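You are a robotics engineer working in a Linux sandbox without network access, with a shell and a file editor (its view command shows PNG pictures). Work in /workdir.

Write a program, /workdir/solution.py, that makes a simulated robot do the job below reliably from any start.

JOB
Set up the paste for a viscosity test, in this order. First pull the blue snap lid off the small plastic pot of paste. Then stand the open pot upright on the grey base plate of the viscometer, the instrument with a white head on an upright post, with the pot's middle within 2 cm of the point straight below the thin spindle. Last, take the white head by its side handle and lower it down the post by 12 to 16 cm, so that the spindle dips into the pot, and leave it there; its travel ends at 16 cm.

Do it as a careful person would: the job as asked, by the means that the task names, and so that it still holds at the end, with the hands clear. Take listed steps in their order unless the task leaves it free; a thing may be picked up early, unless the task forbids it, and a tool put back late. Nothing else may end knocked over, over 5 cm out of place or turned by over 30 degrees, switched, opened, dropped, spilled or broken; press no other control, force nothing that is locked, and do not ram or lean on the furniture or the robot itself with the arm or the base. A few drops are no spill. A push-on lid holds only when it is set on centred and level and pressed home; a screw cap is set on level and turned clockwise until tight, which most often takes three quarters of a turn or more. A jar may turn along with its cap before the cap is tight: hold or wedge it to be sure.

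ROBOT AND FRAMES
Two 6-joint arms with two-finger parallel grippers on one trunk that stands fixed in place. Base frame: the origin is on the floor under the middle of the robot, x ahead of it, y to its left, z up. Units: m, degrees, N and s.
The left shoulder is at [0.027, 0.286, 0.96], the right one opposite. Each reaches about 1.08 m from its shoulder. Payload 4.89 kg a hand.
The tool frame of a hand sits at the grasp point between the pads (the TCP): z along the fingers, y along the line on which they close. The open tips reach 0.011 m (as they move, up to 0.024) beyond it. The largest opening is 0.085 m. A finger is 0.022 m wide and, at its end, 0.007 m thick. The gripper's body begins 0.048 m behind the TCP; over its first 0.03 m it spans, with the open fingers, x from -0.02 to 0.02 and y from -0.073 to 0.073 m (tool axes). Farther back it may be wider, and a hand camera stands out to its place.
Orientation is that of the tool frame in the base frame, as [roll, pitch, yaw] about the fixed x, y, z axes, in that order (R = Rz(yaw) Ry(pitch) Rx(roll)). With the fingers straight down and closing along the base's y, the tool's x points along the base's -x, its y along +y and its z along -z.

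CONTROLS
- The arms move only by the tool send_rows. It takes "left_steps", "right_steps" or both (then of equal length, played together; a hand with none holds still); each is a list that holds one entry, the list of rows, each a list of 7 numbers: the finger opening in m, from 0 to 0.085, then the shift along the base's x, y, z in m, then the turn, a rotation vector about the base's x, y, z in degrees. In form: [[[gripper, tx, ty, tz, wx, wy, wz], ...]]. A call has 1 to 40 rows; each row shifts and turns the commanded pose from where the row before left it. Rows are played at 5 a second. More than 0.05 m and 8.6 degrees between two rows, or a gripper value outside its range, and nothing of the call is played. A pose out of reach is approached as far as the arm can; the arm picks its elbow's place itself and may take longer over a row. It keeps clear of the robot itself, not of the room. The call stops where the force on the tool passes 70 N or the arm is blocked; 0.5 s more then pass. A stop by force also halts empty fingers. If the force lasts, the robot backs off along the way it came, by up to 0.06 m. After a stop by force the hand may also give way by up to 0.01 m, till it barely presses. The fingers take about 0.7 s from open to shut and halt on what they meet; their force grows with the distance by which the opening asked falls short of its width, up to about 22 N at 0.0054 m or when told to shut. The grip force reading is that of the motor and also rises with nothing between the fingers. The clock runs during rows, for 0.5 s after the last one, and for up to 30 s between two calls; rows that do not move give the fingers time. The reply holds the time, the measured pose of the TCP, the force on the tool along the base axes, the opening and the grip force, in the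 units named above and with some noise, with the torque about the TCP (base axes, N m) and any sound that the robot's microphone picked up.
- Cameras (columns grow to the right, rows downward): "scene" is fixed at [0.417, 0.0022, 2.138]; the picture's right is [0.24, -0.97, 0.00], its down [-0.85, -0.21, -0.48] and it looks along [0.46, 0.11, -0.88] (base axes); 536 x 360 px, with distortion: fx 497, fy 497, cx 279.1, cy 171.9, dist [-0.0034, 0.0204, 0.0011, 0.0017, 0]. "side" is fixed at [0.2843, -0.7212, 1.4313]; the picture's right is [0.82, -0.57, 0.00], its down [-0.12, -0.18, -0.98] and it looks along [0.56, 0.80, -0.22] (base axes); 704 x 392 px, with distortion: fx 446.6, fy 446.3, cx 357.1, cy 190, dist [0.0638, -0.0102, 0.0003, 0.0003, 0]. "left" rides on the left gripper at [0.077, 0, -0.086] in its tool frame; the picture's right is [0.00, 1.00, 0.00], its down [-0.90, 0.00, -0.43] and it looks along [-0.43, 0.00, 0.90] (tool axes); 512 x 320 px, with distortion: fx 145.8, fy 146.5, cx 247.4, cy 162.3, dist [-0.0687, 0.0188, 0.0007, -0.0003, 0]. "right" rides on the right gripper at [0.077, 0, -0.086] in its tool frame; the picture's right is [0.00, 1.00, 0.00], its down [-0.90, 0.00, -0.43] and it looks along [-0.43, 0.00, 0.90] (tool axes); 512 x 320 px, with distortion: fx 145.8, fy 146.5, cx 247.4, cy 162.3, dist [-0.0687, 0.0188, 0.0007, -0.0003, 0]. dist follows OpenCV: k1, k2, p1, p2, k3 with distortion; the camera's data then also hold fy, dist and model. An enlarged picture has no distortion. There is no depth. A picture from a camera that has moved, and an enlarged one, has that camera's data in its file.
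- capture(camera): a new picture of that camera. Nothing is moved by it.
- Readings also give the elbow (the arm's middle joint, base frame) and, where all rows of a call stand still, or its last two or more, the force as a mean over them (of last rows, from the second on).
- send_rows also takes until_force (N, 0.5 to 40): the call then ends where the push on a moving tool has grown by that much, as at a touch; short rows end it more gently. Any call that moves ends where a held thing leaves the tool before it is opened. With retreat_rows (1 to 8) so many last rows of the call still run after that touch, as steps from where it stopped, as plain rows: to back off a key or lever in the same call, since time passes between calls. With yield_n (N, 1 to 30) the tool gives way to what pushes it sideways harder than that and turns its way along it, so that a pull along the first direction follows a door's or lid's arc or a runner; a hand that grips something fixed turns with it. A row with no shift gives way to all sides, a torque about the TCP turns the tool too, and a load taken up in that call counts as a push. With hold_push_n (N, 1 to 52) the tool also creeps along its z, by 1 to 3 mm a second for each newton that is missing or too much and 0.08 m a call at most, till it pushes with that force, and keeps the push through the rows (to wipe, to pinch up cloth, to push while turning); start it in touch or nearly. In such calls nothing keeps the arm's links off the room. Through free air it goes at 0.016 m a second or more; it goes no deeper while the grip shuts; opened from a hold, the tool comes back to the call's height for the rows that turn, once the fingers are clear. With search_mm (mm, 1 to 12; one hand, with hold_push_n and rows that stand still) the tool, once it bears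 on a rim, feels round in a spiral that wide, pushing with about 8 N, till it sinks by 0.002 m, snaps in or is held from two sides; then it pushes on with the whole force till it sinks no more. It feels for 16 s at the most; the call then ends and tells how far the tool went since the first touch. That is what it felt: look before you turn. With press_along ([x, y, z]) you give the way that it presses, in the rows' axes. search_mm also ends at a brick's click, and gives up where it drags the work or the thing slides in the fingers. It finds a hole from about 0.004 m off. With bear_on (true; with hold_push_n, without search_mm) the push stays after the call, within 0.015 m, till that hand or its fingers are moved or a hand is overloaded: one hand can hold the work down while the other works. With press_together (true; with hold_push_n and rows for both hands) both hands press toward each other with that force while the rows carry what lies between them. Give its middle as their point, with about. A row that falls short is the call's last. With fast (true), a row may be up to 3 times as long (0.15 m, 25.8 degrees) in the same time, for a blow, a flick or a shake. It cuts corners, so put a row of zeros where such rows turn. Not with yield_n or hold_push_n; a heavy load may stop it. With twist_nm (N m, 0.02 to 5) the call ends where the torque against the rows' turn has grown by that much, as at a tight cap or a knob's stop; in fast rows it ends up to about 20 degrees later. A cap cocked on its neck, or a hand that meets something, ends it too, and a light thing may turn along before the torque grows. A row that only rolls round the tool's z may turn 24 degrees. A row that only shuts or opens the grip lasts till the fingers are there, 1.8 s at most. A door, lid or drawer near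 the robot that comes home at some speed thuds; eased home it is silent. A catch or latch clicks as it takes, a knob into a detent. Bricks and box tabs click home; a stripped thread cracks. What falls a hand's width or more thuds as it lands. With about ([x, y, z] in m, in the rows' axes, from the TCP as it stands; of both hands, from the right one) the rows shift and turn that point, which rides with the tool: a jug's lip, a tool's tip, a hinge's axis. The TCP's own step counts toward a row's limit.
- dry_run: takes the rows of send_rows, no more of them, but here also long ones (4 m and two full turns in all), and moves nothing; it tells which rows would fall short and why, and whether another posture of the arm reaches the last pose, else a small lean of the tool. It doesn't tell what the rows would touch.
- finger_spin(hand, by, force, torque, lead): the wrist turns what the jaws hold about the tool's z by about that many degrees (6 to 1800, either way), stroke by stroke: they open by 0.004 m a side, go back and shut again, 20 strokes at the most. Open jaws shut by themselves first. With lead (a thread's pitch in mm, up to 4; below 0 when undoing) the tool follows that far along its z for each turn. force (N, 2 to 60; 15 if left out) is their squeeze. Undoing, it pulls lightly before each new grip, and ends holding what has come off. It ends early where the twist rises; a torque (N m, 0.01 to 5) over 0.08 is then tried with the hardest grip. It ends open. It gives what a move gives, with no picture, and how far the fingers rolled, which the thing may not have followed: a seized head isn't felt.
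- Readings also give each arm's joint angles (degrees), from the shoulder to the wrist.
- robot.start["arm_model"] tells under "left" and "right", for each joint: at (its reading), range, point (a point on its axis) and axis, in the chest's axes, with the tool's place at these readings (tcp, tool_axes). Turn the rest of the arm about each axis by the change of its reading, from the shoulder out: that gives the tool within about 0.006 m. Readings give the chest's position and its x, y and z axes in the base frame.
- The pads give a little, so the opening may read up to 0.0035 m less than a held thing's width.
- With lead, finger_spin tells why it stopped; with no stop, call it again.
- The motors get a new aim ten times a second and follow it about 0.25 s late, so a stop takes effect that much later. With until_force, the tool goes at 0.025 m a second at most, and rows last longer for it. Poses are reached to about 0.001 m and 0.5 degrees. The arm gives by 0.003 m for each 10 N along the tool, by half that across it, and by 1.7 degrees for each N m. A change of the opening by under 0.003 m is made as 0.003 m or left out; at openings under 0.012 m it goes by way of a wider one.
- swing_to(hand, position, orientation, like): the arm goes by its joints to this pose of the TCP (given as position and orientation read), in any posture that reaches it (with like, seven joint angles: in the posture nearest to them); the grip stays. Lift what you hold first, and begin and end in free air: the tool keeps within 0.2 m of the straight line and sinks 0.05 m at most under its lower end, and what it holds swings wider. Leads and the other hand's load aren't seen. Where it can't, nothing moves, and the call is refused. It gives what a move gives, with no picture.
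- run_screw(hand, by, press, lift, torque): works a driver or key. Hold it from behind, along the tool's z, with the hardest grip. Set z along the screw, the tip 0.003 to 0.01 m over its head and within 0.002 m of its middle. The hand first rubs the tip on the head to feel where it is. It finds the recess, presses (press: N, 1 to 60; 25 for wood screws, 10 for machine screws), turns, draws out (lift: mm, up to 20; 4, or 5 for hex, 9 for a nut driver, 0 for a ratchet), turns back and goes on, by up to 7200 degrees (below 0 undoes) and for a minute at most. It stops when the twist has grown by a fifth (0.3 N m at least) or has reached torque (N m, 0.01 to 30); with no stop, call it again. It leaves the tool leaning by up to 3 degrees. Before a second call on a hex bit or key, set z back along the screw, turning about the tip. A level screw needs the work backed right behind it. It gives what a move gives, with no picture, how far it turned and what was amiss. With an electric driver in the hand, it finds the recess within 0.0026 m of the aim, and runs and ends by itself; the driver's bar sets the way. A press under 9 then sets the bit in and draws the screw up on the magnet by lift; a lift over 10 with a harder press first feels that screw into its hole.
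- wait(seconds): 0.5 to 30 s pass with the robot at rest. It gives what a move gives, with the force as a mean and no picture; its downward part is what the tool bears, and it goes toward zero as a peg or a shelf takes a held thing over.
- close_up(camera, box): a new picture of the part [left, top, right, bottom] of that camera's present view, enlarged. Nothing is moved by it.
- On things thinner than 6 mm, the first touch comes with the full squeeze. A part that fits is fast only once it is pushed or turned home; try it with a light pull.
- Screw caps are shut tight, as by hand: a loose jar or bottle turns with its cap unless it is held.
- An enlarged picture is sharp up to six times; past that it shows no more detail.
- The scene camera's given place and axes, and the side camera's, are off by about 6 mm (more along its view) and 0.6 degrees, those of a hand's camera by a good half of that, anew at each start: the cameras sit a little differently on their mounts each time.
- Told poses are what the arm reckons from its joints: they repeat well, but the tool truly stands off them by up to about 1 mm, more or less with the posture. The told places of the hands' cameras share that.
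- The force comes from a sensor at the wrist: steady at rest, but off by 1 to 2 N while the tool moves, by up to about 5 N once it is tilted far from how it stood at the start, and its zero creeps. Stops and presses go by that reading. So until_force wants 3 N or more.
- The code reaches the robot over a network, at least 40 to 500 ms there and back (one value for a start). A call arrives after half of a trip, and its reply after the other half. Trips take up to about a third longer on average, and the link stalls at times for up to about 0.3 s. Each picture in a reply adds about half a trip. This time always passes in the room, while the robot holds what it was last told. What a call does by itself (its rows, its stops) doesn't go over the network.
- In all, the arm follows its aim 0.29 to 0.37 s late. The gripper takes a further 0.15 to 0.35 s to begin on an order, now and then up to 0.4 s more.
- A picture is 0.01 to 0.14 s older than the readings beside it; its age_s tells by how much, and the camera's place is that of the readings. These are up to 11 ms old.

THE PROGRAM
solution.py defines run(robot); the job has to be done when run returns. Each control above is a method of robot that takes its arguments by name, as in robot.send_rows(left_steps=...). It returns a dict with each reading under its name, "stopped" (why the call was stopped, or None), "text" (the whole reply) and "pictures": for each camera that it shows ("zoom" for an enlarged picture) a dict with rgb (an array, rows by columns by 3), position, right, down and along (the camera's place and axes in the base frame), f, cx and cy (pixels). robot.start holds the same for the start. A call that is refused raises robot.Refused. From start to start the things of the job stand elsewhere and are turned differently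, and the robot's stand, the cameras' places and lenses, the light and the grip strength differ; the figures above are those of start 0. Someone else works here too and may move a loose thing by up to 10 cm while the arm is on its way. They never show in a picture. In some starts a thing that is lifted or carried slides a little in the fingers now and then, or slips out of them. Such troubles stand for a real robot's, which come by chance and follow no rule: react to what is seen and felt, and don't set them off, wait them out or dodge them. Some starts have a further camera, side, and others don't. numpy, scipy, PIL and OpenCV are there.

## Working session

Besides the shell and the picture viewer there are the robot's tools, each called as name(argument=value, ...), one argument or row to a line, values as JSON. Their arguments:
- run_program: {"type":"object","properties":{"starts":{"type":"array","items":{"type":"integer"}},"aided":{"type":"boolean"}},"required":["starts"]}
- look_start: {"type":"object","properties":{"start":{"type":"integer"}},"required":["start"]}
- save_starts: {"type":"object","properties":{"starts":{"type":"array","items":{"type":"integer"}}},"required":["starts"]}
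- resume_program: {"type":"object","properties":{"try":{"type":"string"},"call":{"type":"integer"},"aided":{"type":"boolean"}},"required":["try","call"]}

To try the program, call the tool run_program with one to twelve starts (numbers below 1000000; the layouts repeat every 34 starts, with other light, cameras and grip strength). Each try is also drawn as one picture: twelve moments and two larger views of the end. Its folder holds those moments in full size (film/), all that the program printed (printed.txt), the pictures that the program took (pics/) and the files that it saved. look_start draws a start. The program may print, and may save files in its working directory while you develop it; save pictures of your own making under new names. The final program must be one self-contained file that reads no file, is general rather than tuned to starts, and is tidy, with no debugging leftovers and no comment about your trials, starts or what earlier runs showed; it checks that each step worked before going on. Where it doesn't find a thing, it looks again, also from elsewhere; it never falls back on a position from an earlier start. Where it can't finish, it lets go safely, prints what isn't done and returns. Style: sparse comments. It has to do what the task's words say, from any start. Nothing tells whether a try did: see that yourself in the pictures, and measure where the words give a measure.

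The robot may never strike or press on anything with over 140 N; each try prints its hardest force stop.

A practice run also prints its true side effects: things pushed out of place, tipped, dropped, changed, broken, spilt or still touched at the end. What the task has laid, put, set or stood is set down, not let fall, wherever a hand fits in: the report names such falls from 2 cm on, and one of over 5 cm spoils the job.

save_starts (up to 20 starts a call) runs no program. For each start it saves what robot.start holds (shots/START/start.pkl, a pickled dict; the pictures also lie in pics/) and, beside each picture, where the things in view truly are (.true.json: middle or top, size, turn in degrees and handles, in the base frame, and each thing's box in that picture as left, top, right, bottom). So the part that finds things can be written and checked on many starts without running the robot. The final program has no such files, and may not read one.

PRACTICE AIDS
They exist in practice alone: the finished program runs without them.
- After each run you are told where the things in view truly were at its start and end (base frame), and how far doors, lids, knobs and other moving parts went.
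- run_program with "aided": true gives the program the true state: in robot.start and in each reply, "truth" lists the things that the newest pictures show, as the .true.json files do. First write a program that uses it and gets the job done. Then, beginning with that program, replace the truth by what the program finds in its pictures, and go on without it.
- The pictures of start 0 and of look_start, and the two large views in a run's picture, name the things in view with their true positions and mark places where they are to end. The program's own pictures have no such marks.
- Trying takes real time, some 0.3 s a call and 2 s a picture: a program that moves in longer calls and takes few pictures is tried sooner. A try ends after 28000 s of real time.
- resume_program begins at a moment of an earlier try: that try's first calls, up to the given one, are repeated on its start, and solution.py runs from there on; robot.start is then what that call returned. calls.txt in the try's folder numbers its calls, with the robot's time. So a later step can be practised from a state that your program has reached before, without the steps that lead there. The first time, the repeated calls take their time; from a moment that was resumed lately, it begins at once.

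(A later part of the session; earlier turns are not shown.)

View /workdir/dev/t.png

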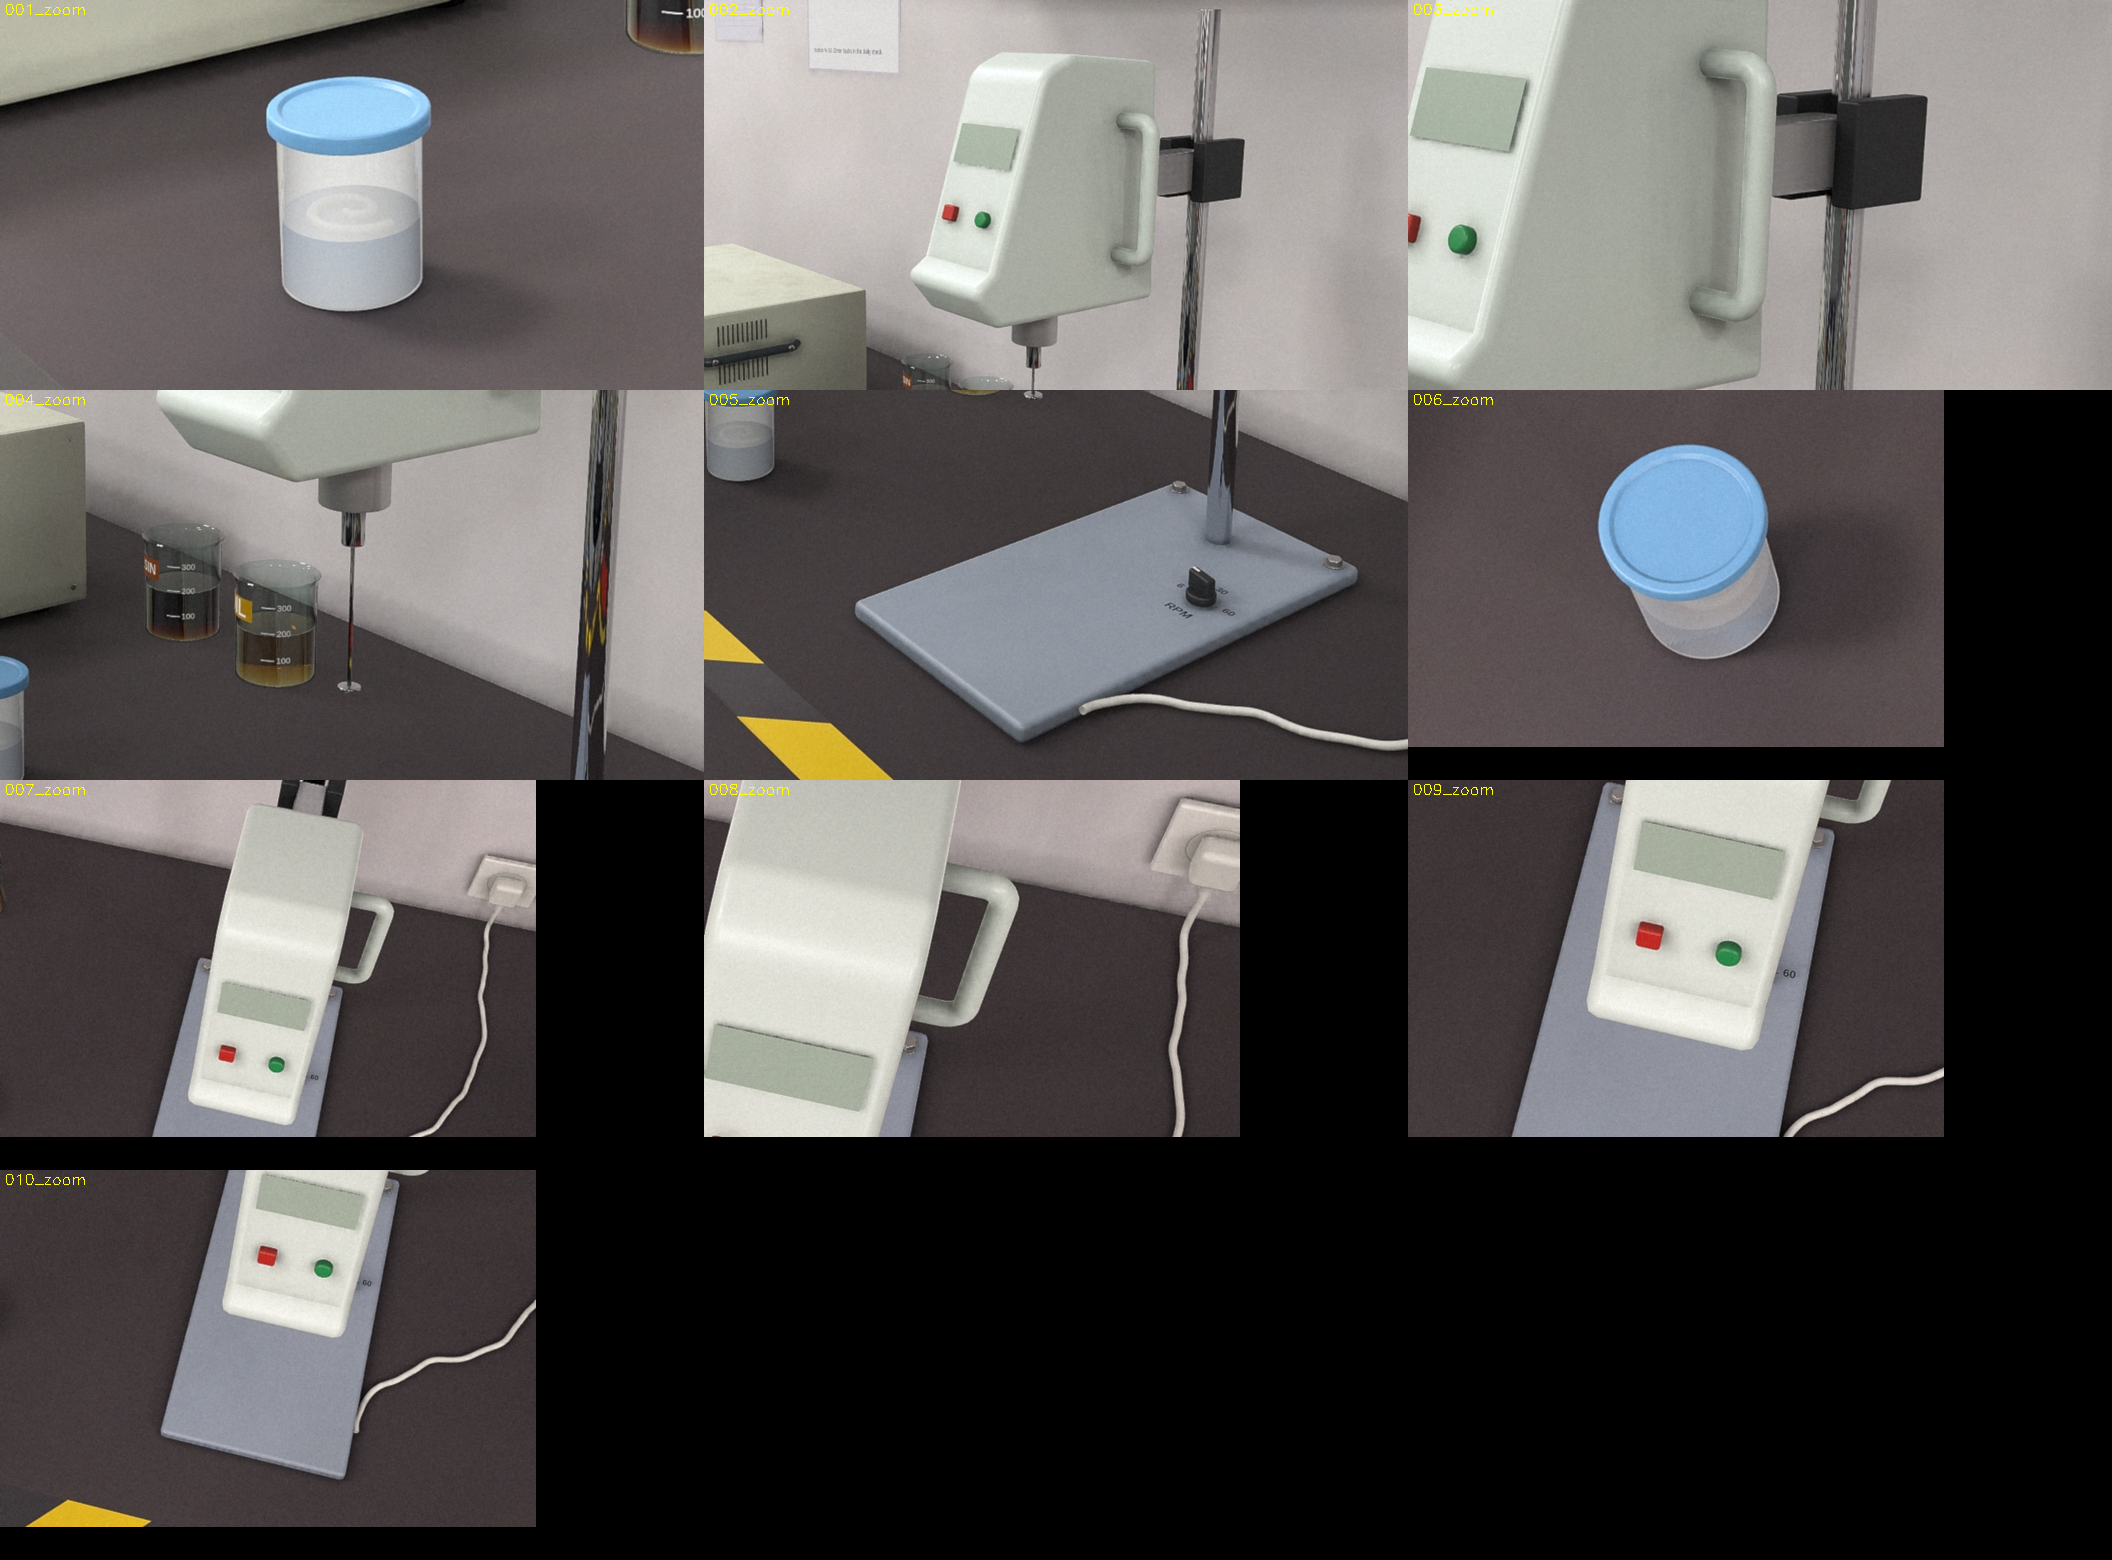

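View /workdir/runs/003_start0/film.png

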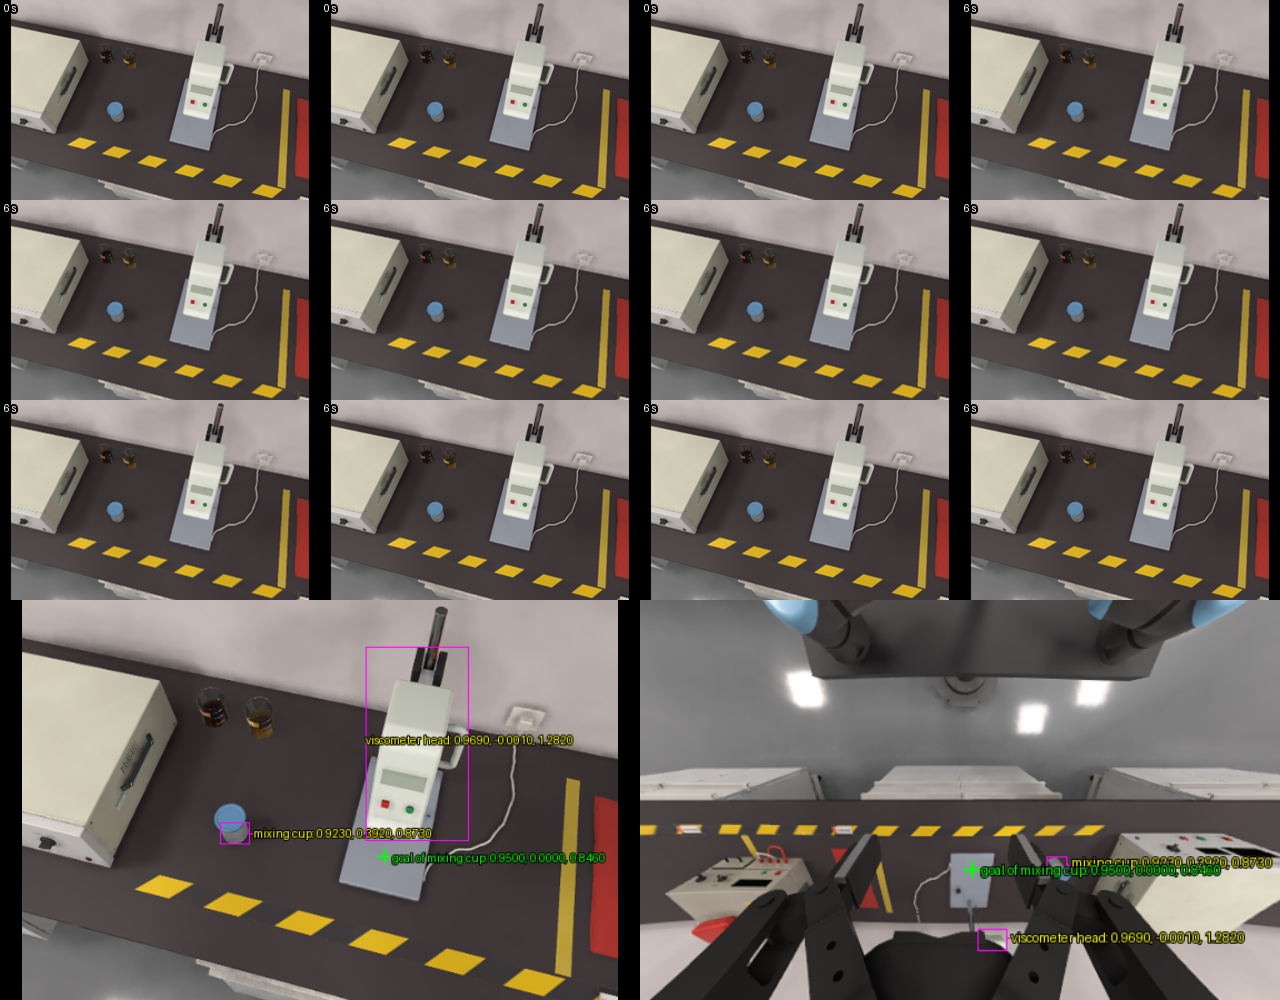

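```bash
cd /workdir; cat > dev/geo.py <<'E'
import pickle, numpy as np, cv2
def ray(p,u,v):
    fy=p.get('fy',p['f'])
    x=np.array([[[u,v]]],float)
    K=np.array([[p['f'],0,p['cx']],[0,fy,p['cy']],[0,0,1]])
    n=cv2.undistortPoints(x,K,np.array(p.get('dist',np.zeros(5)),float))[0,0]
    d=n[0]*np.array(p['right'])+n[1]*np.array(p['down'])+np.array(p['along'])
    return d/np.linalg.norm(d)
def onz(p,u,v,z):
    d=ray(p,u,v); o=np.array(p['position']); return o+d*(z-o[2])/d[2]
def onax(p,u,v,ax,z):
    d=ray(p,u,v); o=np.array(p['position']); return o+d*(z-o[ax])/d[ax]
def tri(obs):
    A=np.zeros((3,3));b=np.zeros(3)
    for p,u,v in obs:
        d=ray(p,u,v);M=np.eye(3)-np.outer(d,d);A+=M;b+=M@np.array(p['position'])
    return np.linalg.solve(A,b)
def proj(p,X):
    d=np.atleast_2d(X)-np.array(p['position'])
    c=np.stack([d@np.array(p['right']),d@np.array(p['down']),d@np.array(p['along'])],1)
    K=np.array([[p['f'],0,p['cx']],[0,p.get('fy',p['f']),p['cy']],[0,0,1]])
    return cv2.projectPoints(c,np.zeros(3),np.zeros(3),K,np.array(p.get('dist',np.zeros(5)),float))[0][:,0]
E
cat > dev/m0.py <<'E'
from geo import *
np.set_printoptions(precision=3,suppress=True)
Z=pickle.load(open('../runs/003_start0/zooms.pkl','rb'))
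s=pickle.load(open('../shots/0/start.pkl','rb'))
sc=s['pictures']['scene'];sd=s['pictures']['side']
print('plate side',[onz(Z[4],u-704,v-390,0.846) for u,v in[(855,605),(1022,733),(1360,570),(1178,480)]])
print('plate scene',[onz(Z[9],u,v-1170,0.846) for u,v in[(161,1431),(346,1474)]],[onz(Z[6],u,v-780,0.846) for u,v in[(199,958),(343,989)]])
print('knob',onz(Z[4],1200-704,597-390,0.846),'post',onz(Z[4],1218-704,540-390,0.846))
print('red',tri([(Z[1],950-704,213),(Z[8],1650-1408,936-780)]),'green',tri([(Z[1],982-704,220),(Z[8],1728-1408,953-780)]))
for n,u,v in [('tip',349,687-390),('chuck bot',353,546-390),('collar bot',355,508-390)]: print(n,onax(Z[3],u,v,1,0.0))
for n,u,v in [('h top',1762-1408,66),('h bot',1750-1408,304)]: print(n,onax(Z[2],u,v,1,-0.085))
for n,u,v in [('h top root',1712-1408,64),('h bot root',1702-1408,302)]: print(n,onax(Z[2],u,v,0,1.005))
for n,u,v in [('nose',968-704,285),('bot front',1000-704,326),('bot back',1150-704,296),('top back',1154-704,62),('top front',1055-704,57)]: print(n,onax(Z[1],u,v,1,-0.05))
print('beakers',onz(Z[3],183,632-390,0.83),onz(Z[3],275,675-390,0.83))
print('box',onz(sc,80,240,0.83),onz(sc,139,112,0.83),tri([(sc,57,205),(sd,229,226)]),tri([(sc,124,72),(sd,347,198)]))
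print('edge',onz(sc,0,278,0.83),onz(sc,280,358,0.83),'wall',onz(sc,0,33,0.83),onz(sc,535,142,0.83))
E
cd dev; python3 m0.py
python3 - <<'E'
import pickle,cv2,numpy as np
o=[]
for i in range(8):
    s=pickle.load(open(f'../shots/{i}/start.pkl','rb'))
    p=s['pictures']['left']; print(p['f'],p['cx'],p['cy'],p['dist'], s['pictures']['right']['cx'])
    c=cv2.resize(p['rgb'][170:320,130:370],None,fx=2,fy=2,interpolation=cv2.INTER_CUBIC)
    c=(255*(c/255.)**0.6).astype(np.uint8)
    cv2.line(c,(int((p['cx']-130)*2),0),(int((p['cx']-130)*2),300),(255,0,0),1)
    o.append(c)
cv2.imwrite('t.png',np.vstack([np.hstack(o[:4]),np.hstack(o[4:])])[:,:,::-1])
E
```

```text
plate side [array([0.854, 0.099, 0.846]), array([ 0.854, -0.1  ,  0.846]), array([ 1.23 , -0.095,  0.846]), array([1.233, 0.108, 0.846])]
plate scene [array([0.862, 0.095, 0.846]), array([ 0.862, -0.105,  0.846])] [array([1.231, 0.091, 0.846]), array([ 1.229, -0.108,  0.846])]
knob [ 1.088 -0.048  0.846] post [1.173 0.007 0.846]
red [0.866 0.02  1.274] green [ 0.866 -0.024  1.274]
tip [0.946 0.    1.035]
chuck bot [0.946 0.    1.122]
collar bot [0.947 0.    1.145]
h top [ 0.993 -0.085  1.353]
h bot [ 0.994 -0.085  1.237]
h top root [ 1.005 -0.042  1.35 ]
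h bot root [ 1.005 -0.043  1.229]
nose [ 0.826 -0.05   1.227]
bot front [ 0.861 -0.05   1.187]
bot back [ 1.043 -0.05   1.187]
top back [ 1.032 -0.05   1.401]
top front [ 0.914 -0.05   1.407]
beakers [1.249 0.57  0.83 ] [1.252 0.433 0.83 ]
box [0.766 0.66  0.83 ] [1.214 0.661 0.83 ] [0.768 0.676 0.998] [1.199 0.653 1.035]
edge [0.615 0.823 0.83 ] [0.597 0.044 0.83 ] wall [1.417 1.265 0.83 ] [ 1.399 -0.571  0.83 ]
145.8 247.4 162.3 [-0.0687  0.0188  0.0007 -0.0003  0.    ] 247.4
145.8 247.4 162.3 [-0.0687  0.0188  0.0007 -0.0003  0.    ] 247.4
145.8 247.4 162.3 [-0.0687  0.0188  0.0007 -0.0003  0.    ] 247.4
145.8 247.4 162.3 [-0.0687  0.0188  0.0007 -0.0003  0.    ] 247.4
145.8 247.4 162.3 [-0.0687  0.0188  0.0007 -0.0003  0.    ] 247.4
145.8 247.4 162.3 [-0.0687  0.0188  0.0007 -0.0003  0.    ] 247.4
145.8 247.4 162.3 [-0.0687  0.0188  0.0007 -0.0003  0.    ] 247.4
145.8 247.4 162.3 [-0.0687  0.0188  0.0007 -0.0003  0.    ] 247.4
```

View /workdir/dev/t.png

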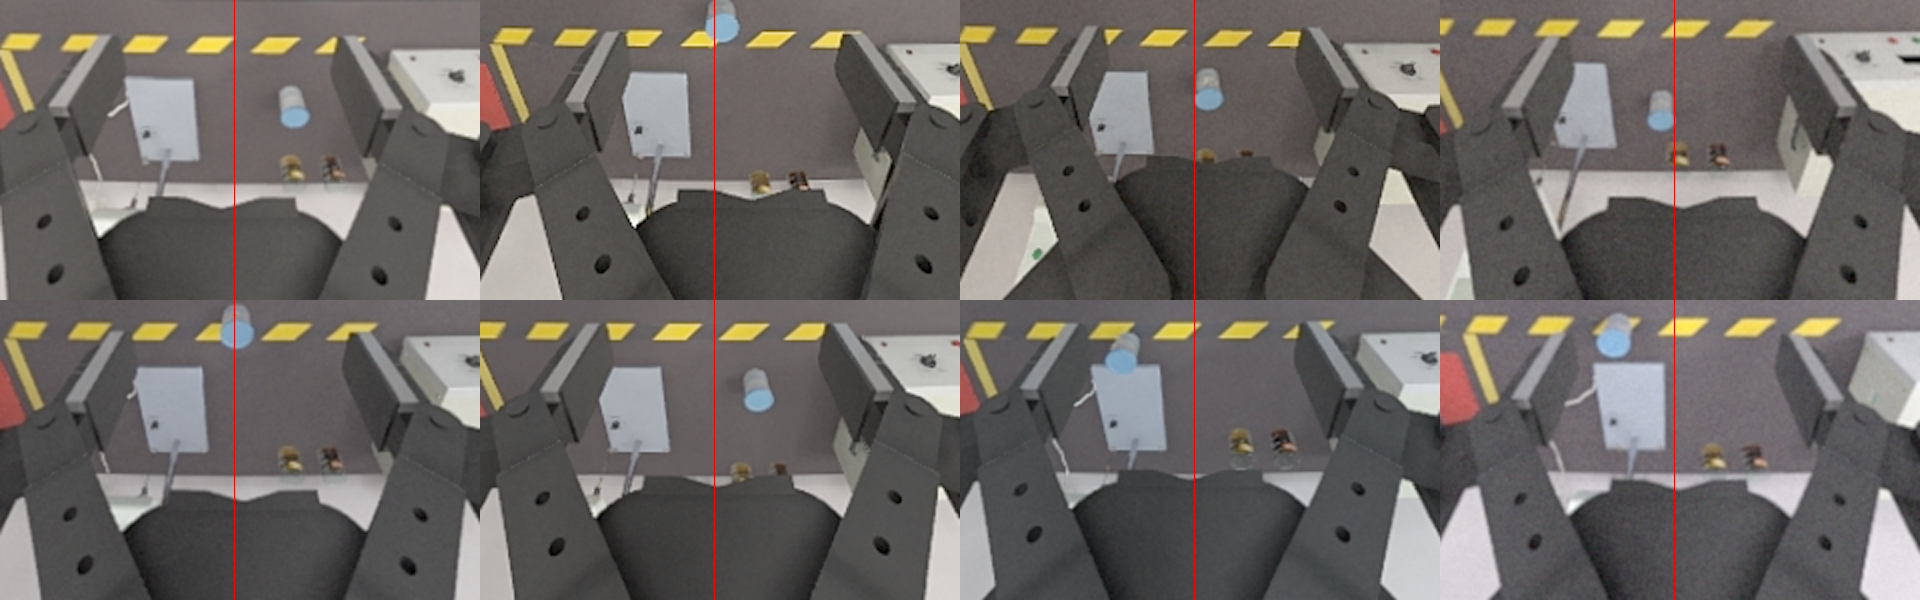

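```bash
cd /workdir/dev; cat > kin.py <<'E'
import pickle, numpy as np
from scipy.spatial.transform import Rotation as Rot
np.set_printoptions(precision=3,suppress=True,linewidth=160)
S0=pickle.load(open('/workdir/shots/0/start.pkl','rb'))
M=S0['arm_model']
def fk(hand,q):
    m=M[hand]; R=np.eye(3); t=np.array([0,0,0.96])
    for i in range(7):
        ax=np.array(m['axis'][i]); 
        if np.linalg.norm(ax)<.5: continue
        Ri=Rot.from_rotvec(ax/np.linalg.norm(ax)*np.radians(q[i]-m['at'][i])).as_matrix(); p=np.array(m['point'][i])
        t=t+R@(p-Ri@p); R=R@Ri
    return R@np.array(m['tcp'])+t, R@np.array(m['tool_axes']).T
UP=np.array([0,0,1.])
def ik(hand,p,R,flip=False):
    s=1 if hand=='left' else -1
    B=np.array([0.06,0.42*s,0.96]); z=R[:,2]
    c=p-0.242*z; d=c-B
    h=np.arctan2(d[1],d[0])+s*np.arcsin(0.134/np.hypot(d[0],d[1]))
    e=np.array([np.cos(h),np.sin(h),0]); n=np.array([-e[1],e[0],0])
    j6=np.arccos(-s*z@n)*(-1 if flip else 1)
    o=np.cross(z,n)/np.sin(j6)
    w=c-0.1*o; r=(w-B)@e; u=w[2]-B[2]; L=np.hypot(r,u)
    k=(L*L-0.425**2-0.392**2)/(2*.425*.392)
    j4=np.arccos(np.clip(k,-1,1))
    j2=np.arctan2(r,u)-np.arctan2(.392*np.sin(j4),.425+.392*np.cos(j4))
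    a=np.arctan2(o@e,o[2]); j5=(np.degrees(j2+j4-a)+90+70)%360-70
    j7=s*np.arctan2(R[:,1]@o,-R[:,0]@o)
    q=np.degrees([-s*h,j2,0,j4,0,j6,j7]); q[4]=j5
    el=B+0.425*(np.sin(j2)*e+np.cos(j2)*UP)
    return q,L,dict(c=c,w=w,fw=w+s*0.127*n,el=el,B=B,o=o)
def frame(yaw,dip,cam_up):
    """fingers toward yaw, dipped below level by dip degrees"""
    y,d=np.radians([yaw,dip]); z=np.array([np.cos(y)*np.cos(d),np.sin(y)*np.cos(d),-np.sin(d)])
    x=np.array([np.cos(y)*np.sin(d),np.sin(y)*np.sin(d),np.cos(d)])*(1 if cam_up else -1)
    return np.column_stack([x,np.cross(z,x),z])
if __name__=='__main__':
    for hand in('left','right'):
        for q in ([13,20,0,70,60,60,30],[30,40,0,60,10,-70,-40],[0,40,0,60,150,120,100]):
            p,R=fk(hand,q); print(q,ik(hand,p,R,q[5]<0)[:2])
    print('handle')
    for yv in (0,-0.15):
      for yaw in (30,45,60,75):
        for dip in (-15,0,15):
            for z in (1.27,):
                p=np.array([1.0,yv-0.085,z])
                print(yv,yaw,dip,'A',*ik('right',p,frame(yaw,dip,False))[:2],' B',ik('right',p,frame(yaw,dip,True),True)[1].round(3))
    print('pot')
    for p in ([0.72,0.05,0.865],[0.72,-0.1,0.865],[0.95,0,0.881],[0.95,-0.15,0.881]):
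        for yaw in (0,15,30,45,60):
            print(p,yaw,*ik('right',np.array(p),frame(yaw,12,True),True)[:2])
E
python3 kin.py
```

```text
[13, 20, 0, 70, 60, 60, 30] (array([ 13.   ,  19.999,   0.   ,  70.02 ,  60.018,  59.999, -29.997]), np.float64(0.6694320150099644))
[30, 40, 0, 60, 10, -70, -40] (array([ 29.995,  40.018,   0.   ,  59.976,   9.991, -69.996,  40.005]), np.float64(0.7078203303374128))
[0, 40, 0, 60, 150, 120, 100] (array([ -0.01 ,  40.006,   0.   ,  60.008, 150.014, 119.994, -99.989]), np.float64(0.7077075776525776))
[13, 20, 0, 70, 60, 60, 30] (array([ 12.993,  19.99 ,   0.   ,  70.016,  60.015,  60.   , -30.002]), np.float64(0.6694503974155198))
[30, 40, 0, 60, 10, -70, -40] (array([ 29.994,  40.002,   0.   ,  59.989,  10.   , -70.001,  39.998]), np.float64(0.7077751158582836))
[0, 40, 0, 60, 150, 120, 100] (array([ -0.013,  39.987,   0.   ,  60.019, 150.017, 119.995, -99.997]), np.float64(0.7076683770652716))
handle
0 30 -15 A [  6.441  67.816   0.     23.512 197.623  67.29   -6.439] 0.7998902835590954  B 0.806
0 30 0 A [  6.19   57.32    0.     35.528 182.848  66.19   -0.   ] 0.7781105848748183  B 0.854
0 30 15 A [  6.441  52.631   0.     34.634 160.971  67.29    6.439] 0.780028267271802  B 0.915
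0 45 -15 A [  2.629  79.353   0.      0.    189.288  49.385 -13.284] 0.8300644711798516  B 0.822
0 45 0 A [  2.218  64.493   0.     21.559 176.052  47.218  -0.   ] 0.8026066317504371  B 0.876
0 45 15 A [  2.629  57.62    0.     24.901 152.586  49.385  13.284] 0.7978187231429549  B 0.94
0 60 -15 A [ -0.1    79.628   0.      0.    197.887  33.138 -24.233] 0.8846935306424969  B 0.845
0 60 0 A [ -0.601  75.596   0.      0.    165.596  29.399  -0.   ] 0.8441774937952273  B 0.915
0 60 15 A [ -0.1    69.852   0.      0.    131.592  33.138  24.233] 0.8260987455664521  B 0.985
0 75 -15 A [ -1.618  79.174   0.      0.    218.355  19.999 -47.411] 0.9689888095511026  B 0.859
0 75 0 A [ -2.144  76.474   0.      0.    166.474  12.856  -0.   ] 0.8978671804702785  B 0.964
0 75 15 A [ -1.618  68.998   0.      0.    109.817  19.999  47.411] 0.8573412242626276  B 1.048
-0.15 30 -15 A [ -5.146  60.912   0.     37.047 206.102  56.217 -10.327] 0.7747450478304925  B 0.777
-0.15 30 0 A [ -5.523  51.515   0.     46.475 187.989  54.477  -0.   ] 0.7508369212380488  B 0.829
-0.15 30 15 A [ -5.146  46.003   0.     46.571 164.431  56.217  10.327] 0.7505661233814673  B 0.892
-0.15 45 -15 A [ -8.5    79.011   0.      0.    193.261  39.062 -19.278] 0.8193844328958076  B 0.798
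-0.15 45 0 A [ -9.001  59.266   0.     31.787 181.052  35.999  -0.   ] 0.7858201814944211  B 0.861
-0.15 45 15 A [ -8.5    51.04    0.     36.879 153.67   39.062  19.278] 0.775123065458991  B 0.929
-0.15 60 -15 A [-10.581  79.038   0.      0.    207.903  24.36  -36.285] 0.8913446878189127  B 0.817
-0.15 60 0 A [-11.131  75.437   0.      0.    165.437  18.869  -0.   ] 0.8351700936606514  B 0.906
-0.15 60 15 A [-10.581  59.276   0.     19.301 129.711  24.36   36.285] 0.8054569435635741  B 0.984
-0.15 75 -15 A [-11.41   76.931   0.      0.    243.776  15.414 -76.372] 0.9932920723201188  B 0.819
-0.15 75 0 A [-11.952  76.406   0.      0.    166.406   3.048  -0.   ] 0.8934717056260003  B 0.96
-0.15 75 15 A [-11.41   65.642   0.      0.     78.797  15.414  76.372] 0.8483233053111253  B 1.045
pot
[0.72, 0.05, 0.865] 0 [  35.762   49.341    0.      75.663   20.325 -124.866   -8.516] 0.6455976025577322
[0.72, 0.05, 0.865] 15 [  30.426   44.582    0.      84.992   27.14  -105.08    -3.283] 0.6028067389040389
[0.72, 0.05, 0.865] 30 [ 24.223  42.482   0.     89.13   29.553 -84.35    1.205] 0.5825359424586303
[0.72, 0.05, 0.865] 45 [ 18.161  43.082   0.     88.043  27.726 -63.793   6.005] 0.5879328463837552
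[0.72, 0.05, 0.865] 60 [ 13.231  46.573   0.     81.427  20.759 -44.547  12.471] 0.6196448072201517
[0.72, -0.1, 0.865] 0 [  22.462   38.194    0.      97.652   32.893 -111.945   -4.913] 0.5384438310773402
[0.72, -0.1, 0.865] 15 [ 15.506  35.34    0.    103.153  36.492 -90.495  -0.105] 0.5083991669959683
[0.72, -0.1, 0.865] 30 [  8.282  35.008   0.    103.873  35.994 -68.78    4.734] 0.5043766810879962
[0.72, -0.1, 0.865] 45 [  2.154  37.392   0.     99.524  30.749 -48.304  10.915] 0.5283535049642653
[0.72, -0.1, 0.865] 60 [ -2.018  42.929   0.     89.561  18.118 -30.255  21.371] 0.580382562558264
[0.95, 0, 0.881] 0 [  22.802   70.961    0.      29.309   -2.715 -112.276   -4.995] 0.790467130325801
[0.95, 0, 0.881] 15 [ 18.217  64.978   0.     41.415   4.375 -93.147  -0.67 ] 0.7643083559821439
[0.95, 0, 0.881] 30 [ 13.453  64.382   0.     42.649   4.528 -73.825   3.535] 0.7611602152189973
[0.95, 0, 0.881] 45 [  9.188  68.864   0.     33.689  -2.134 -55.086   8.532] 0.782004973038612
[0.95, 0, 0.881] 60 [  5.939  85.465   0.      0.    -24.443 -37.632  16.003] 0.82638748332935
[0.95, -0.15, 0.881] 0 [  11.528   57.302    0.      56.874   11.937 -101.272   -2.428] 0.7185919689489375
[0.95, -0.15, 0.881] 15 [  6.376  55.331   0.     60.805  14.002 -81.566   1.806] 0.7048552852474457
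[0.95, -0.15, 0.881] 30 [  1.472  56.888   0.     57.788  11.076 -62.15    6.448] 0.7154730413862347
[0.95, -0.15, 0.881] 45 [ -2.497  62.59    0.     46.614   1.741 -43.852  12.782] 0.7504441848874834
[0.95, -0.15, 0.881] 60 [ -5.15   78.556   0.     14.921 -23.353 -27.429  24.177] 0.8100951531586079
```

```bash
cd /workdir; sed -i 's/j7=s\*np.arctan2/j7=-s*np.arctan2/' dev/kin.py; cat > solution.py <<'E'
import numpy as np, pickle
from scipy.spatial.transform import Rotation as Rot
np.set_printoptions(precision=4,suppress=True,linewidth=160)
UP=np.array([0,0,1.])
def ik(hand,p,R,flip=False):
    s=1 if hand=='left' else -1
    B=np.array([0.06,0.42*s,0.96]); z=R[:,2]
    c=p-0.242*z; d=c-B
    h=np.arctan2(d[1],d[0])+s*np.arcsin(0.134/np.hypot(d[0],d[1]))
    e=np.array([np.cos(h),np.sin(h),0]); n=np.array([-e[1],e[0],0])
    j6=np.arccos(-s*z@n)*(-1 if flip else 1)
    o=np.cross(z,n)/np.sin(j6)
    w=c-0.1*o; r=(w-B)@e; u=w[2]-B[2]; L=np.hypot(r,u)
    k=(L*L-0.425**2-0.392**2)/(2*.425*.392)
    j4=np.arccos(np.clip(k,-1,1))
    j2=np.arctan2(r,u)-np.arctan2(.392*np.sin(j4),.425+.392*np.cos(j4))
    a=np.arctan2(o@e,o[2]); j5=(np.degrees(j2+j4-a)+90+70)%360-70
    j7=-s*np.arctan2(R[:,1]@o,-R[:,0]@o)
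    q=np.degrees([-s*h,j2,0,j4,0,j6,j7]); q[4]=j5
    return q,L
def frame(yaw,dip,cam_up=False):
    y,d=np.radians([yaw,dip]); z=np.array([np.cos(y)*np.cos(d),np.sin(y)*np.cos(d),-np.sin(d)])
    x=np.array([np.cos(y)*np.sin(d),np.sin(y)*np.sin(d),np.cos(d)])*(1 if cam_up else -1)
    return np.column_stack([x,np.cross(z,x),z])
class Bot:
    def __init__(s,robot):
        s.r=robot; s.st=dict(robot.start); s.gap={'left':0.085,'right':0.085}; s.T={}; s.upd(robot.start)
    def upd(s,r):
        s.st.update({k:v for k,v in r.items() if k.startswith(('left_','right_','time'))})
        for t in r.get('truth',[]): s.T[t['name']]=t
        return r
    def pose(s,h): return np.array(s.st[h+'_position']),Rot.from_euler('xyz',s.st[h+'_orientation'],degrees=True).as_matrix()
    def log(s,h,tag,r):
        extra=[l for l in r['text'].split('\n') if not l.startswith(('left_','right_','time','chest','left joints','right joints'))]
        print(f"{s.st['time_s']} {tag} {h} p",s.st[h+'_position'],'o',s.st[h+'_orientation'],'F',s.st[h+'_force'],'M',s.st[h+'_wrist_torque'],'gap',s.st[h+'_finger_gap'],s.st[h+'_gripper_force'],'q',s.st[h+'_joint angles'],'STOP' if r['stopped'] else '',r['stopped'] or '',extra or '')
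    def move(s,h,p=None,R=None,gap=None,v=0.04,tag='',still=0,**kw):
        p0,R0=s.pose(h)
        if gap is not None: s.gap[h]=gap
        d=np.zeros(3) if p is None else np.array(p)-p0
        w=np.zeros(3) if R is None else Rot.from_matrix(R@R0.T).as_rotvec(degrees=True)
        n=int(max(1,np.ceil(np.linalg.norm(d)/v),np.ceil(np.linalg.norm(w)/8)))
        rows=[[s.gap[h],*map(float,d/n),*map(float,w/n)]]*n+[[s.gap[h],0,0,0,0,0,0]]*still
        for i in range(0,len(rows),40):
            r=s.upd(s.r.send_rows(**{h+'_steps':[rows[i:i+40]]},**kw)); s.log(h,tag,r)
            if r['stopped']: break
        return r
    def grip(s,h,g): return s.move(h,gap=g,still=3,tag='grip')
    def swing(s,h,p,R,flip):
        q,L=ik(h,np.array(p),R,flip)
        r=s.upd(s.r.swing_to(hand=h,position=list(map(float,p)),orientation=Rot.from_matrix(R).as_euler('xyz',degrees=True).tolist(),like=q.tolist())); s.log(h,'swing',r)
    def cap(s,c):
        r=s.upd(s.r.capture(camera=c)); return r['pictures'][c]
    def zoom(s,c,box):
        return s.upd(s.r.close_up(camera=c,box=box))['pictures']['zoom']
def run(robot):
    b=Bot(robot); A=np.array
    S=A(b.T['viscometer base']['top']); H=A(b.T['viscometer head']['handles'][0])
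    b.move('right',[0.5,-0.3,1.3],frame(20,40)); b.move('left',[0.5,0.2,1.3],frame(-10,40))
    b.cap('left'); b.cap('right')
    b.move('right',[0.45,-0.45,1.25],frame(0,90))
    try: b.swing('right',[0.55,-0.35,1.15],frame(20,12,True),True)
    except robot.Refused as e: print('refused',e); return
    b.cap('right'); b.cap('side'); b.cap('scene')
    P=A(b.T['mixing cup']['centre']); top=P+[0,0,0.0425]
    yaw=np.degrees(np.arctan2(P[1]-0.42,P[0]-0.06))
    for dip in (80,70,60,50,45):
        R=frame(yaw,dip)
        if ik('left',top+[0,0,0.05],R)[1]<0.80: break
    b.move('left',top-0.15*R[:,2],R,tag='hover'); b.cap('left'); b.cap('scene')
    P=A(b.T['mixing cup']['centre']); top=P+[0,0,0.0425]
    b.move('left',top-0.05*R[:,2],R,tag='hover'); b.cap('left')
    b.move('left',top-[0,0,0.002],R,v=0.01,tag='down',until_force=5); b.cap('left')
    b.grip('left',0.065); b.cap('left')
    p,_=b.pose('left')
    b.move('left',p+[0,0,0.01],v=0.005,tag='lift',still=2)
    W=A([0.72,S[1]+0.15,p[2]])
    b.move('left',[0.74,p[1],p[2]+0.01],v=0.025,tag='carry')
    b.move('left',W+[0,0,0.01],frame(-20,dip),v=0.025,tag='carry')
    b.move('left',W-[0,0,0.003],v=0.003,tag='set',until_force=4)
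    b.grip('left',0.085)
    b.move('left',W+[0,0,0.10],tag='up'); b.cap('left')
    b.move('left',W+[0,0,0.13],frame(-135,90),tag='turn'); b.cap('left'); b.cap('scene')
    P=A(b.T['mixing cup']['centre']); print('pot',b.T['mixing cup'])
    Rr=frame(45,12,True); G=P+[0,0,-0.005]
    b.move('right',G-0.14*Rr[:,2]+[0,0,0.03],Rr,tag='pre'); b.cap('right')
    b.move('right',G-0.08*Rr[:,2],Rr,tag='pre'); b.cap('right')
    b.move('right',G,Rr,v=0.01,tag='in',until_force=5); b.cap('right')
    b.grip('right',0.058); b.cap('right')
    b.move('left',P+[0,0,0.0425+0.03],tag='hover'); b.cap('left')
    b.move('left',P+[0,0,0.0425+0.002],v=0.005,tag='down',until_force=5)
    b.grip('left',0.065); b.cap('left'); b.cap('right'); b.cap('side')
    for i in range(10):
        p,_=b.pose('left'); b.move('left',p+[0,0,0.003],tag='pull',still=1); print('   right',b.st['right_force'],b.st['right_position'],b.st['right_finger_gap'])
    b.cap('left'); b.cap('right')
    p,_=b.pose('left')
    D=P+[0.0,0.17,0]
    b.move('left',[D[0],D[1],p[2]],tag='aside')
    b.move('left',[D[0],D[1],0.83+0.03],tag='lower')
    b.move('left',[D[0],D[1],0.83+0.005],v=0.004,tag='set',until_force=4)
    b.grip('left',0.085)
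    b.move('left',[D[0],D[1],1.0],tag='up'); b.cap('left')
    b.move('left',[0.55,0.3,1.2],frame(-40,45),tag='park'); b.cap('left'); b.cap('right')
    p,_=b.pose('right')
    b.move('right',p+[0,0,0.024],v=0.008,tag='lift',still=2); b.cap('right')
    R2=frame(20,12,True)
    b.move('right',[0.79,S[1],p[2]+0.024],R2,v=0.02,tag='carry'); b.cap('right')
    b.move('right',[S[0],S[1],p[2]+0.024],R2,v=0.02,tag='carry'); b.cap('right')
    b.move('right',[S[0],S[1],p[2]+0.012],R2,v=0.003,tag='set',until_force=4)
    b.grip('right',0.085); b.cap('right')
    p,_=b.pose('right')
    b.move('right',p-0.10*R2[:,2],v=0.02,tag='out'); b.cap('right'); b.cap('left')
    b.move('right',p-0.22*R2[:,2]+[0,0,0.05],tag='out'); b.cap('right')
    b.move('right',[0.55,-0.35,1.15],frame(20,12,True))
    b.swing('right',[0.45,-0.45,1.25],frame(0,90),False)
    Rh=frame(40,8); G=H+[0,0,-0.01]-0.008*Rh[:,2]
    b.move('right',G-0.2*Rh[:,2],Rh,tag='pre'); b.cap('right')
    b.move('right',G-0.07*Rh[:,2],Rh,tag='pre'); b.cap('right')
    b.grip('right',0.04)
    b.move('right',G,Rh,v=0.01,tag='in',until_force=5); b.cap('right'); b.cap('side')
    b.grip('right',0.0); b.cap('left')
    for i in range(5):
        p,_=b.pose('right'); b.move('right',p-[0,0,0.029],v=0.008,tag='lower',still=0); b.cap('scene'); print(b.T['viscometer head'])
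    b.grip('right',0.04)
    p,_=b.pose('right'); b.move('right',p-0.12*Rh[:,2],v=0.02,tag='out'); b.cap('right'); b.cap('left'); b.cap('side')
    print(b.T)
E
```

```text
(no output)
```

run_program(
  starts=[0],
  aided=true,
)

```text
start 0: the program ran to its end; ended at 138 s after 105 calls; force stops 0; side effects: none; picture: runs/004_start0/film.png
truly, at the start (base frame, m): mixing cup middle [0.923, 0.392, 0.873], turned 132.0 degrees; viscometer base top [0.95, 0.0, 0.846], turned -90.0 degrees; viscometer head middle [0.969, -0.001, 1.282], slid to 0.0 (shut 0.0, open 0.16)
truly, at the end (base frame, m): mixing cup middle [0.95, 0.0, 0.889], turned 89.0 degrees; viscometer base top [0.95, 0.0, 0.846], turned -90.0 degrees; viscometer head middle [0.969, -0.001, 1.142], slid to 0.1406 (shut 0.0, open 0.16); viscometer start button middle [0.868, -0.022, 1.13], slid to -0.0 (shut 0.0, open 0.003); viscometer power button middle [0.868, 0.022, 1.13], slid to -0.0 (shut 0.0, open 0.003); viscometer spindle middle [0.95, 0.0, 0.917], turned to 0.0 degrees (shut 0.0, open 360.0); viscometer speed dial middle [1.08, -0.06, 0.857], turned to 0.0 degrees (shut 0.0, open 160.0); lid middle [0.721, 0.321, 0.835], turned 114.0 degrees; viscometer cord middle [1.148, -0.237, 0.838]
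truly, parts that move: viscometer head slides from 0 (shut) to 160 (open) mm: 0 at the start, 0 to 140.6 on the way, 140.6 at the end; viscometer power button slides from 0 (shut) to 3 (open) mm: -0 at the start, -0 to -0 on the way, -0 at the end; viscometer start button slides from 0 (shut) to 3 (open) mm: -0 at the start, -0 to -0 on the way, -0 at the end; viscometer spindle turns from 0 (shut) to 360 (open) degrees: 0 at the start, 0 to 0 on the way, 0 at the end; withstand tester voltage dial turns from 0 (shut) to 230 (open) degrees: 0 at the start, 0 to 0 on the way, 0 at the end; third electrical bench drawer slides from 0 (shut) to 360 (open) mm: 0 at the start, 0 to 0 on the way, 0 at the end; viscometer speed dial turns from 0 (shut) to 160 (open) degrees: 0 at the start, 0 to 0 on the way, 0 at the end; fourth electrical bench drawer slides from 0 (shut) to 360 (open) mm: 0 at the start, 0 to 0 on the way, 0 at the end
: [0.95, 0.0, 0.846], 'size': [0.04, 0.04], 'yaw': -90.0}, 'viscometer head': {'name': 'viscometer head', 'centre': [0.969, -0.001, 1.142], 'handles': [[1.0, -0.085, 1.149]], 'moves': 'slides', 'axis': [0.0, 0.0, -1.0], 'now': 0.1406, 'shut_open': [0.0, 0.16]}, 'viscometer power button': {'name': 'viscometer power button', 'centre': [0.868, 0.022, 1.13], 'handles': [[0.863, 0.022, 1.131]], 'moves': 'slides', 'axis': [0.96, 0.0, -0.29], 'now': -0.0, 'shut_open': [0.0, 0.003]}, 'viscometer start button': {'name': 'viscometer start button', 'centre': [0.868, -0.022, 1.13], 'handles': [[0.863, -0.022, 1.131]], 'moves': 'slides', 'axis': [0.96, 0.0, -0.29], 'now': -0.0, 'shut_open': [0.0, 0.003]}, 'station plate': {'name': 'station plate', 'centre': [0.74, -0.57, 0.832], 'size': [0.1, 0.064, 0.004], 'yaw': -90.0, 'tilt': 0, 'foot_top_z': [0.83, 0.834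]}, 'lid': {'name': 'lid', 'centre': [0.721, 0.321, 0.835], 'size': [0.078, 0.078, 0.01], 'yaw': 114.0, 'tilt': 0, 'foot_top_z': [0.83, 0.839]}, 'viscometer spindle': {'name': 'viscometer spindle', 'centre': [0.95, 0.0, 0.917], 'moves': 'turns', 'axis': [0.0, 0.0, 1.0], 'pivot': [0.95, 0.0, 0.889], 'now': 0.0, 'shut_open': [0.0, 360.0]}, 'beaker': {'name': 'beaker', 'centre': [1.25, 0.563, 0.879], 'size': [0.08, 0.078, 0.097], 'yaw': -90.0, 'tilt': 0, 'foot_top_z': [0.83, 0.927]}, 'withstand tester voltage dial': {'name': 'withstand tester voltage dial', 'centre': [0.74, 0.77, 0.955], 'handles': [[0.732, 0.77, 0.955]], 'moves': 'turns', 'axis': [1.0, 0.0, 0.0], 'pivot': [0.749, 0.77, 0.955], 'now': 0.0, 'shut_open': [0.0, 230.0]}, 'third electrical bench drawer': {'name': 'third electrical bench drawer', 'centre': [0.782, 0.175, 0.659], 'handles': [[0.601, 0.175, 0.748]], 'moves': 'slides', 'axis': [-1.0, 0.0, 0.0], 'now': 0.0, 'shut_open': [0.0, 0.36]}, 'viscometer speed dial': {'name': 'viscometer speed dial', 'centre': [1.08, -0.06, 0.857], 'handles': [[1.08, -0.06, 0.863]], 'moves': 'turns', 'axis': [0.0, 0.0, -1.0], 'pivot': [1.08, -0.06, 0.846], 'now': 0.0, 'shut_open': [0.0, 160.0]}, 'fourth electrical bench drawer': {'name': 'fourth electrical bench drawer', 'centre': [0.782, -0.275, 0.659], 'handles': [[0.601, -0.275, 0.748]], 'moves': 'slides', 'axis': [-1.0, 0.0, 0.0], 'now': 0.0, 'shut_open': [0.0, 0.36]}, 'viscometer cord': {'name': 'viscometer cord', 'centre': [1.148, -0.237, 0.838], 'corners': [[1.374, -0.28, 0.872], [1.374, -0.28, 0.864], [0.91, -0.103, 0.839], [0.91, -0.103, 0.839]], 'top_z': 0.9}}
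```

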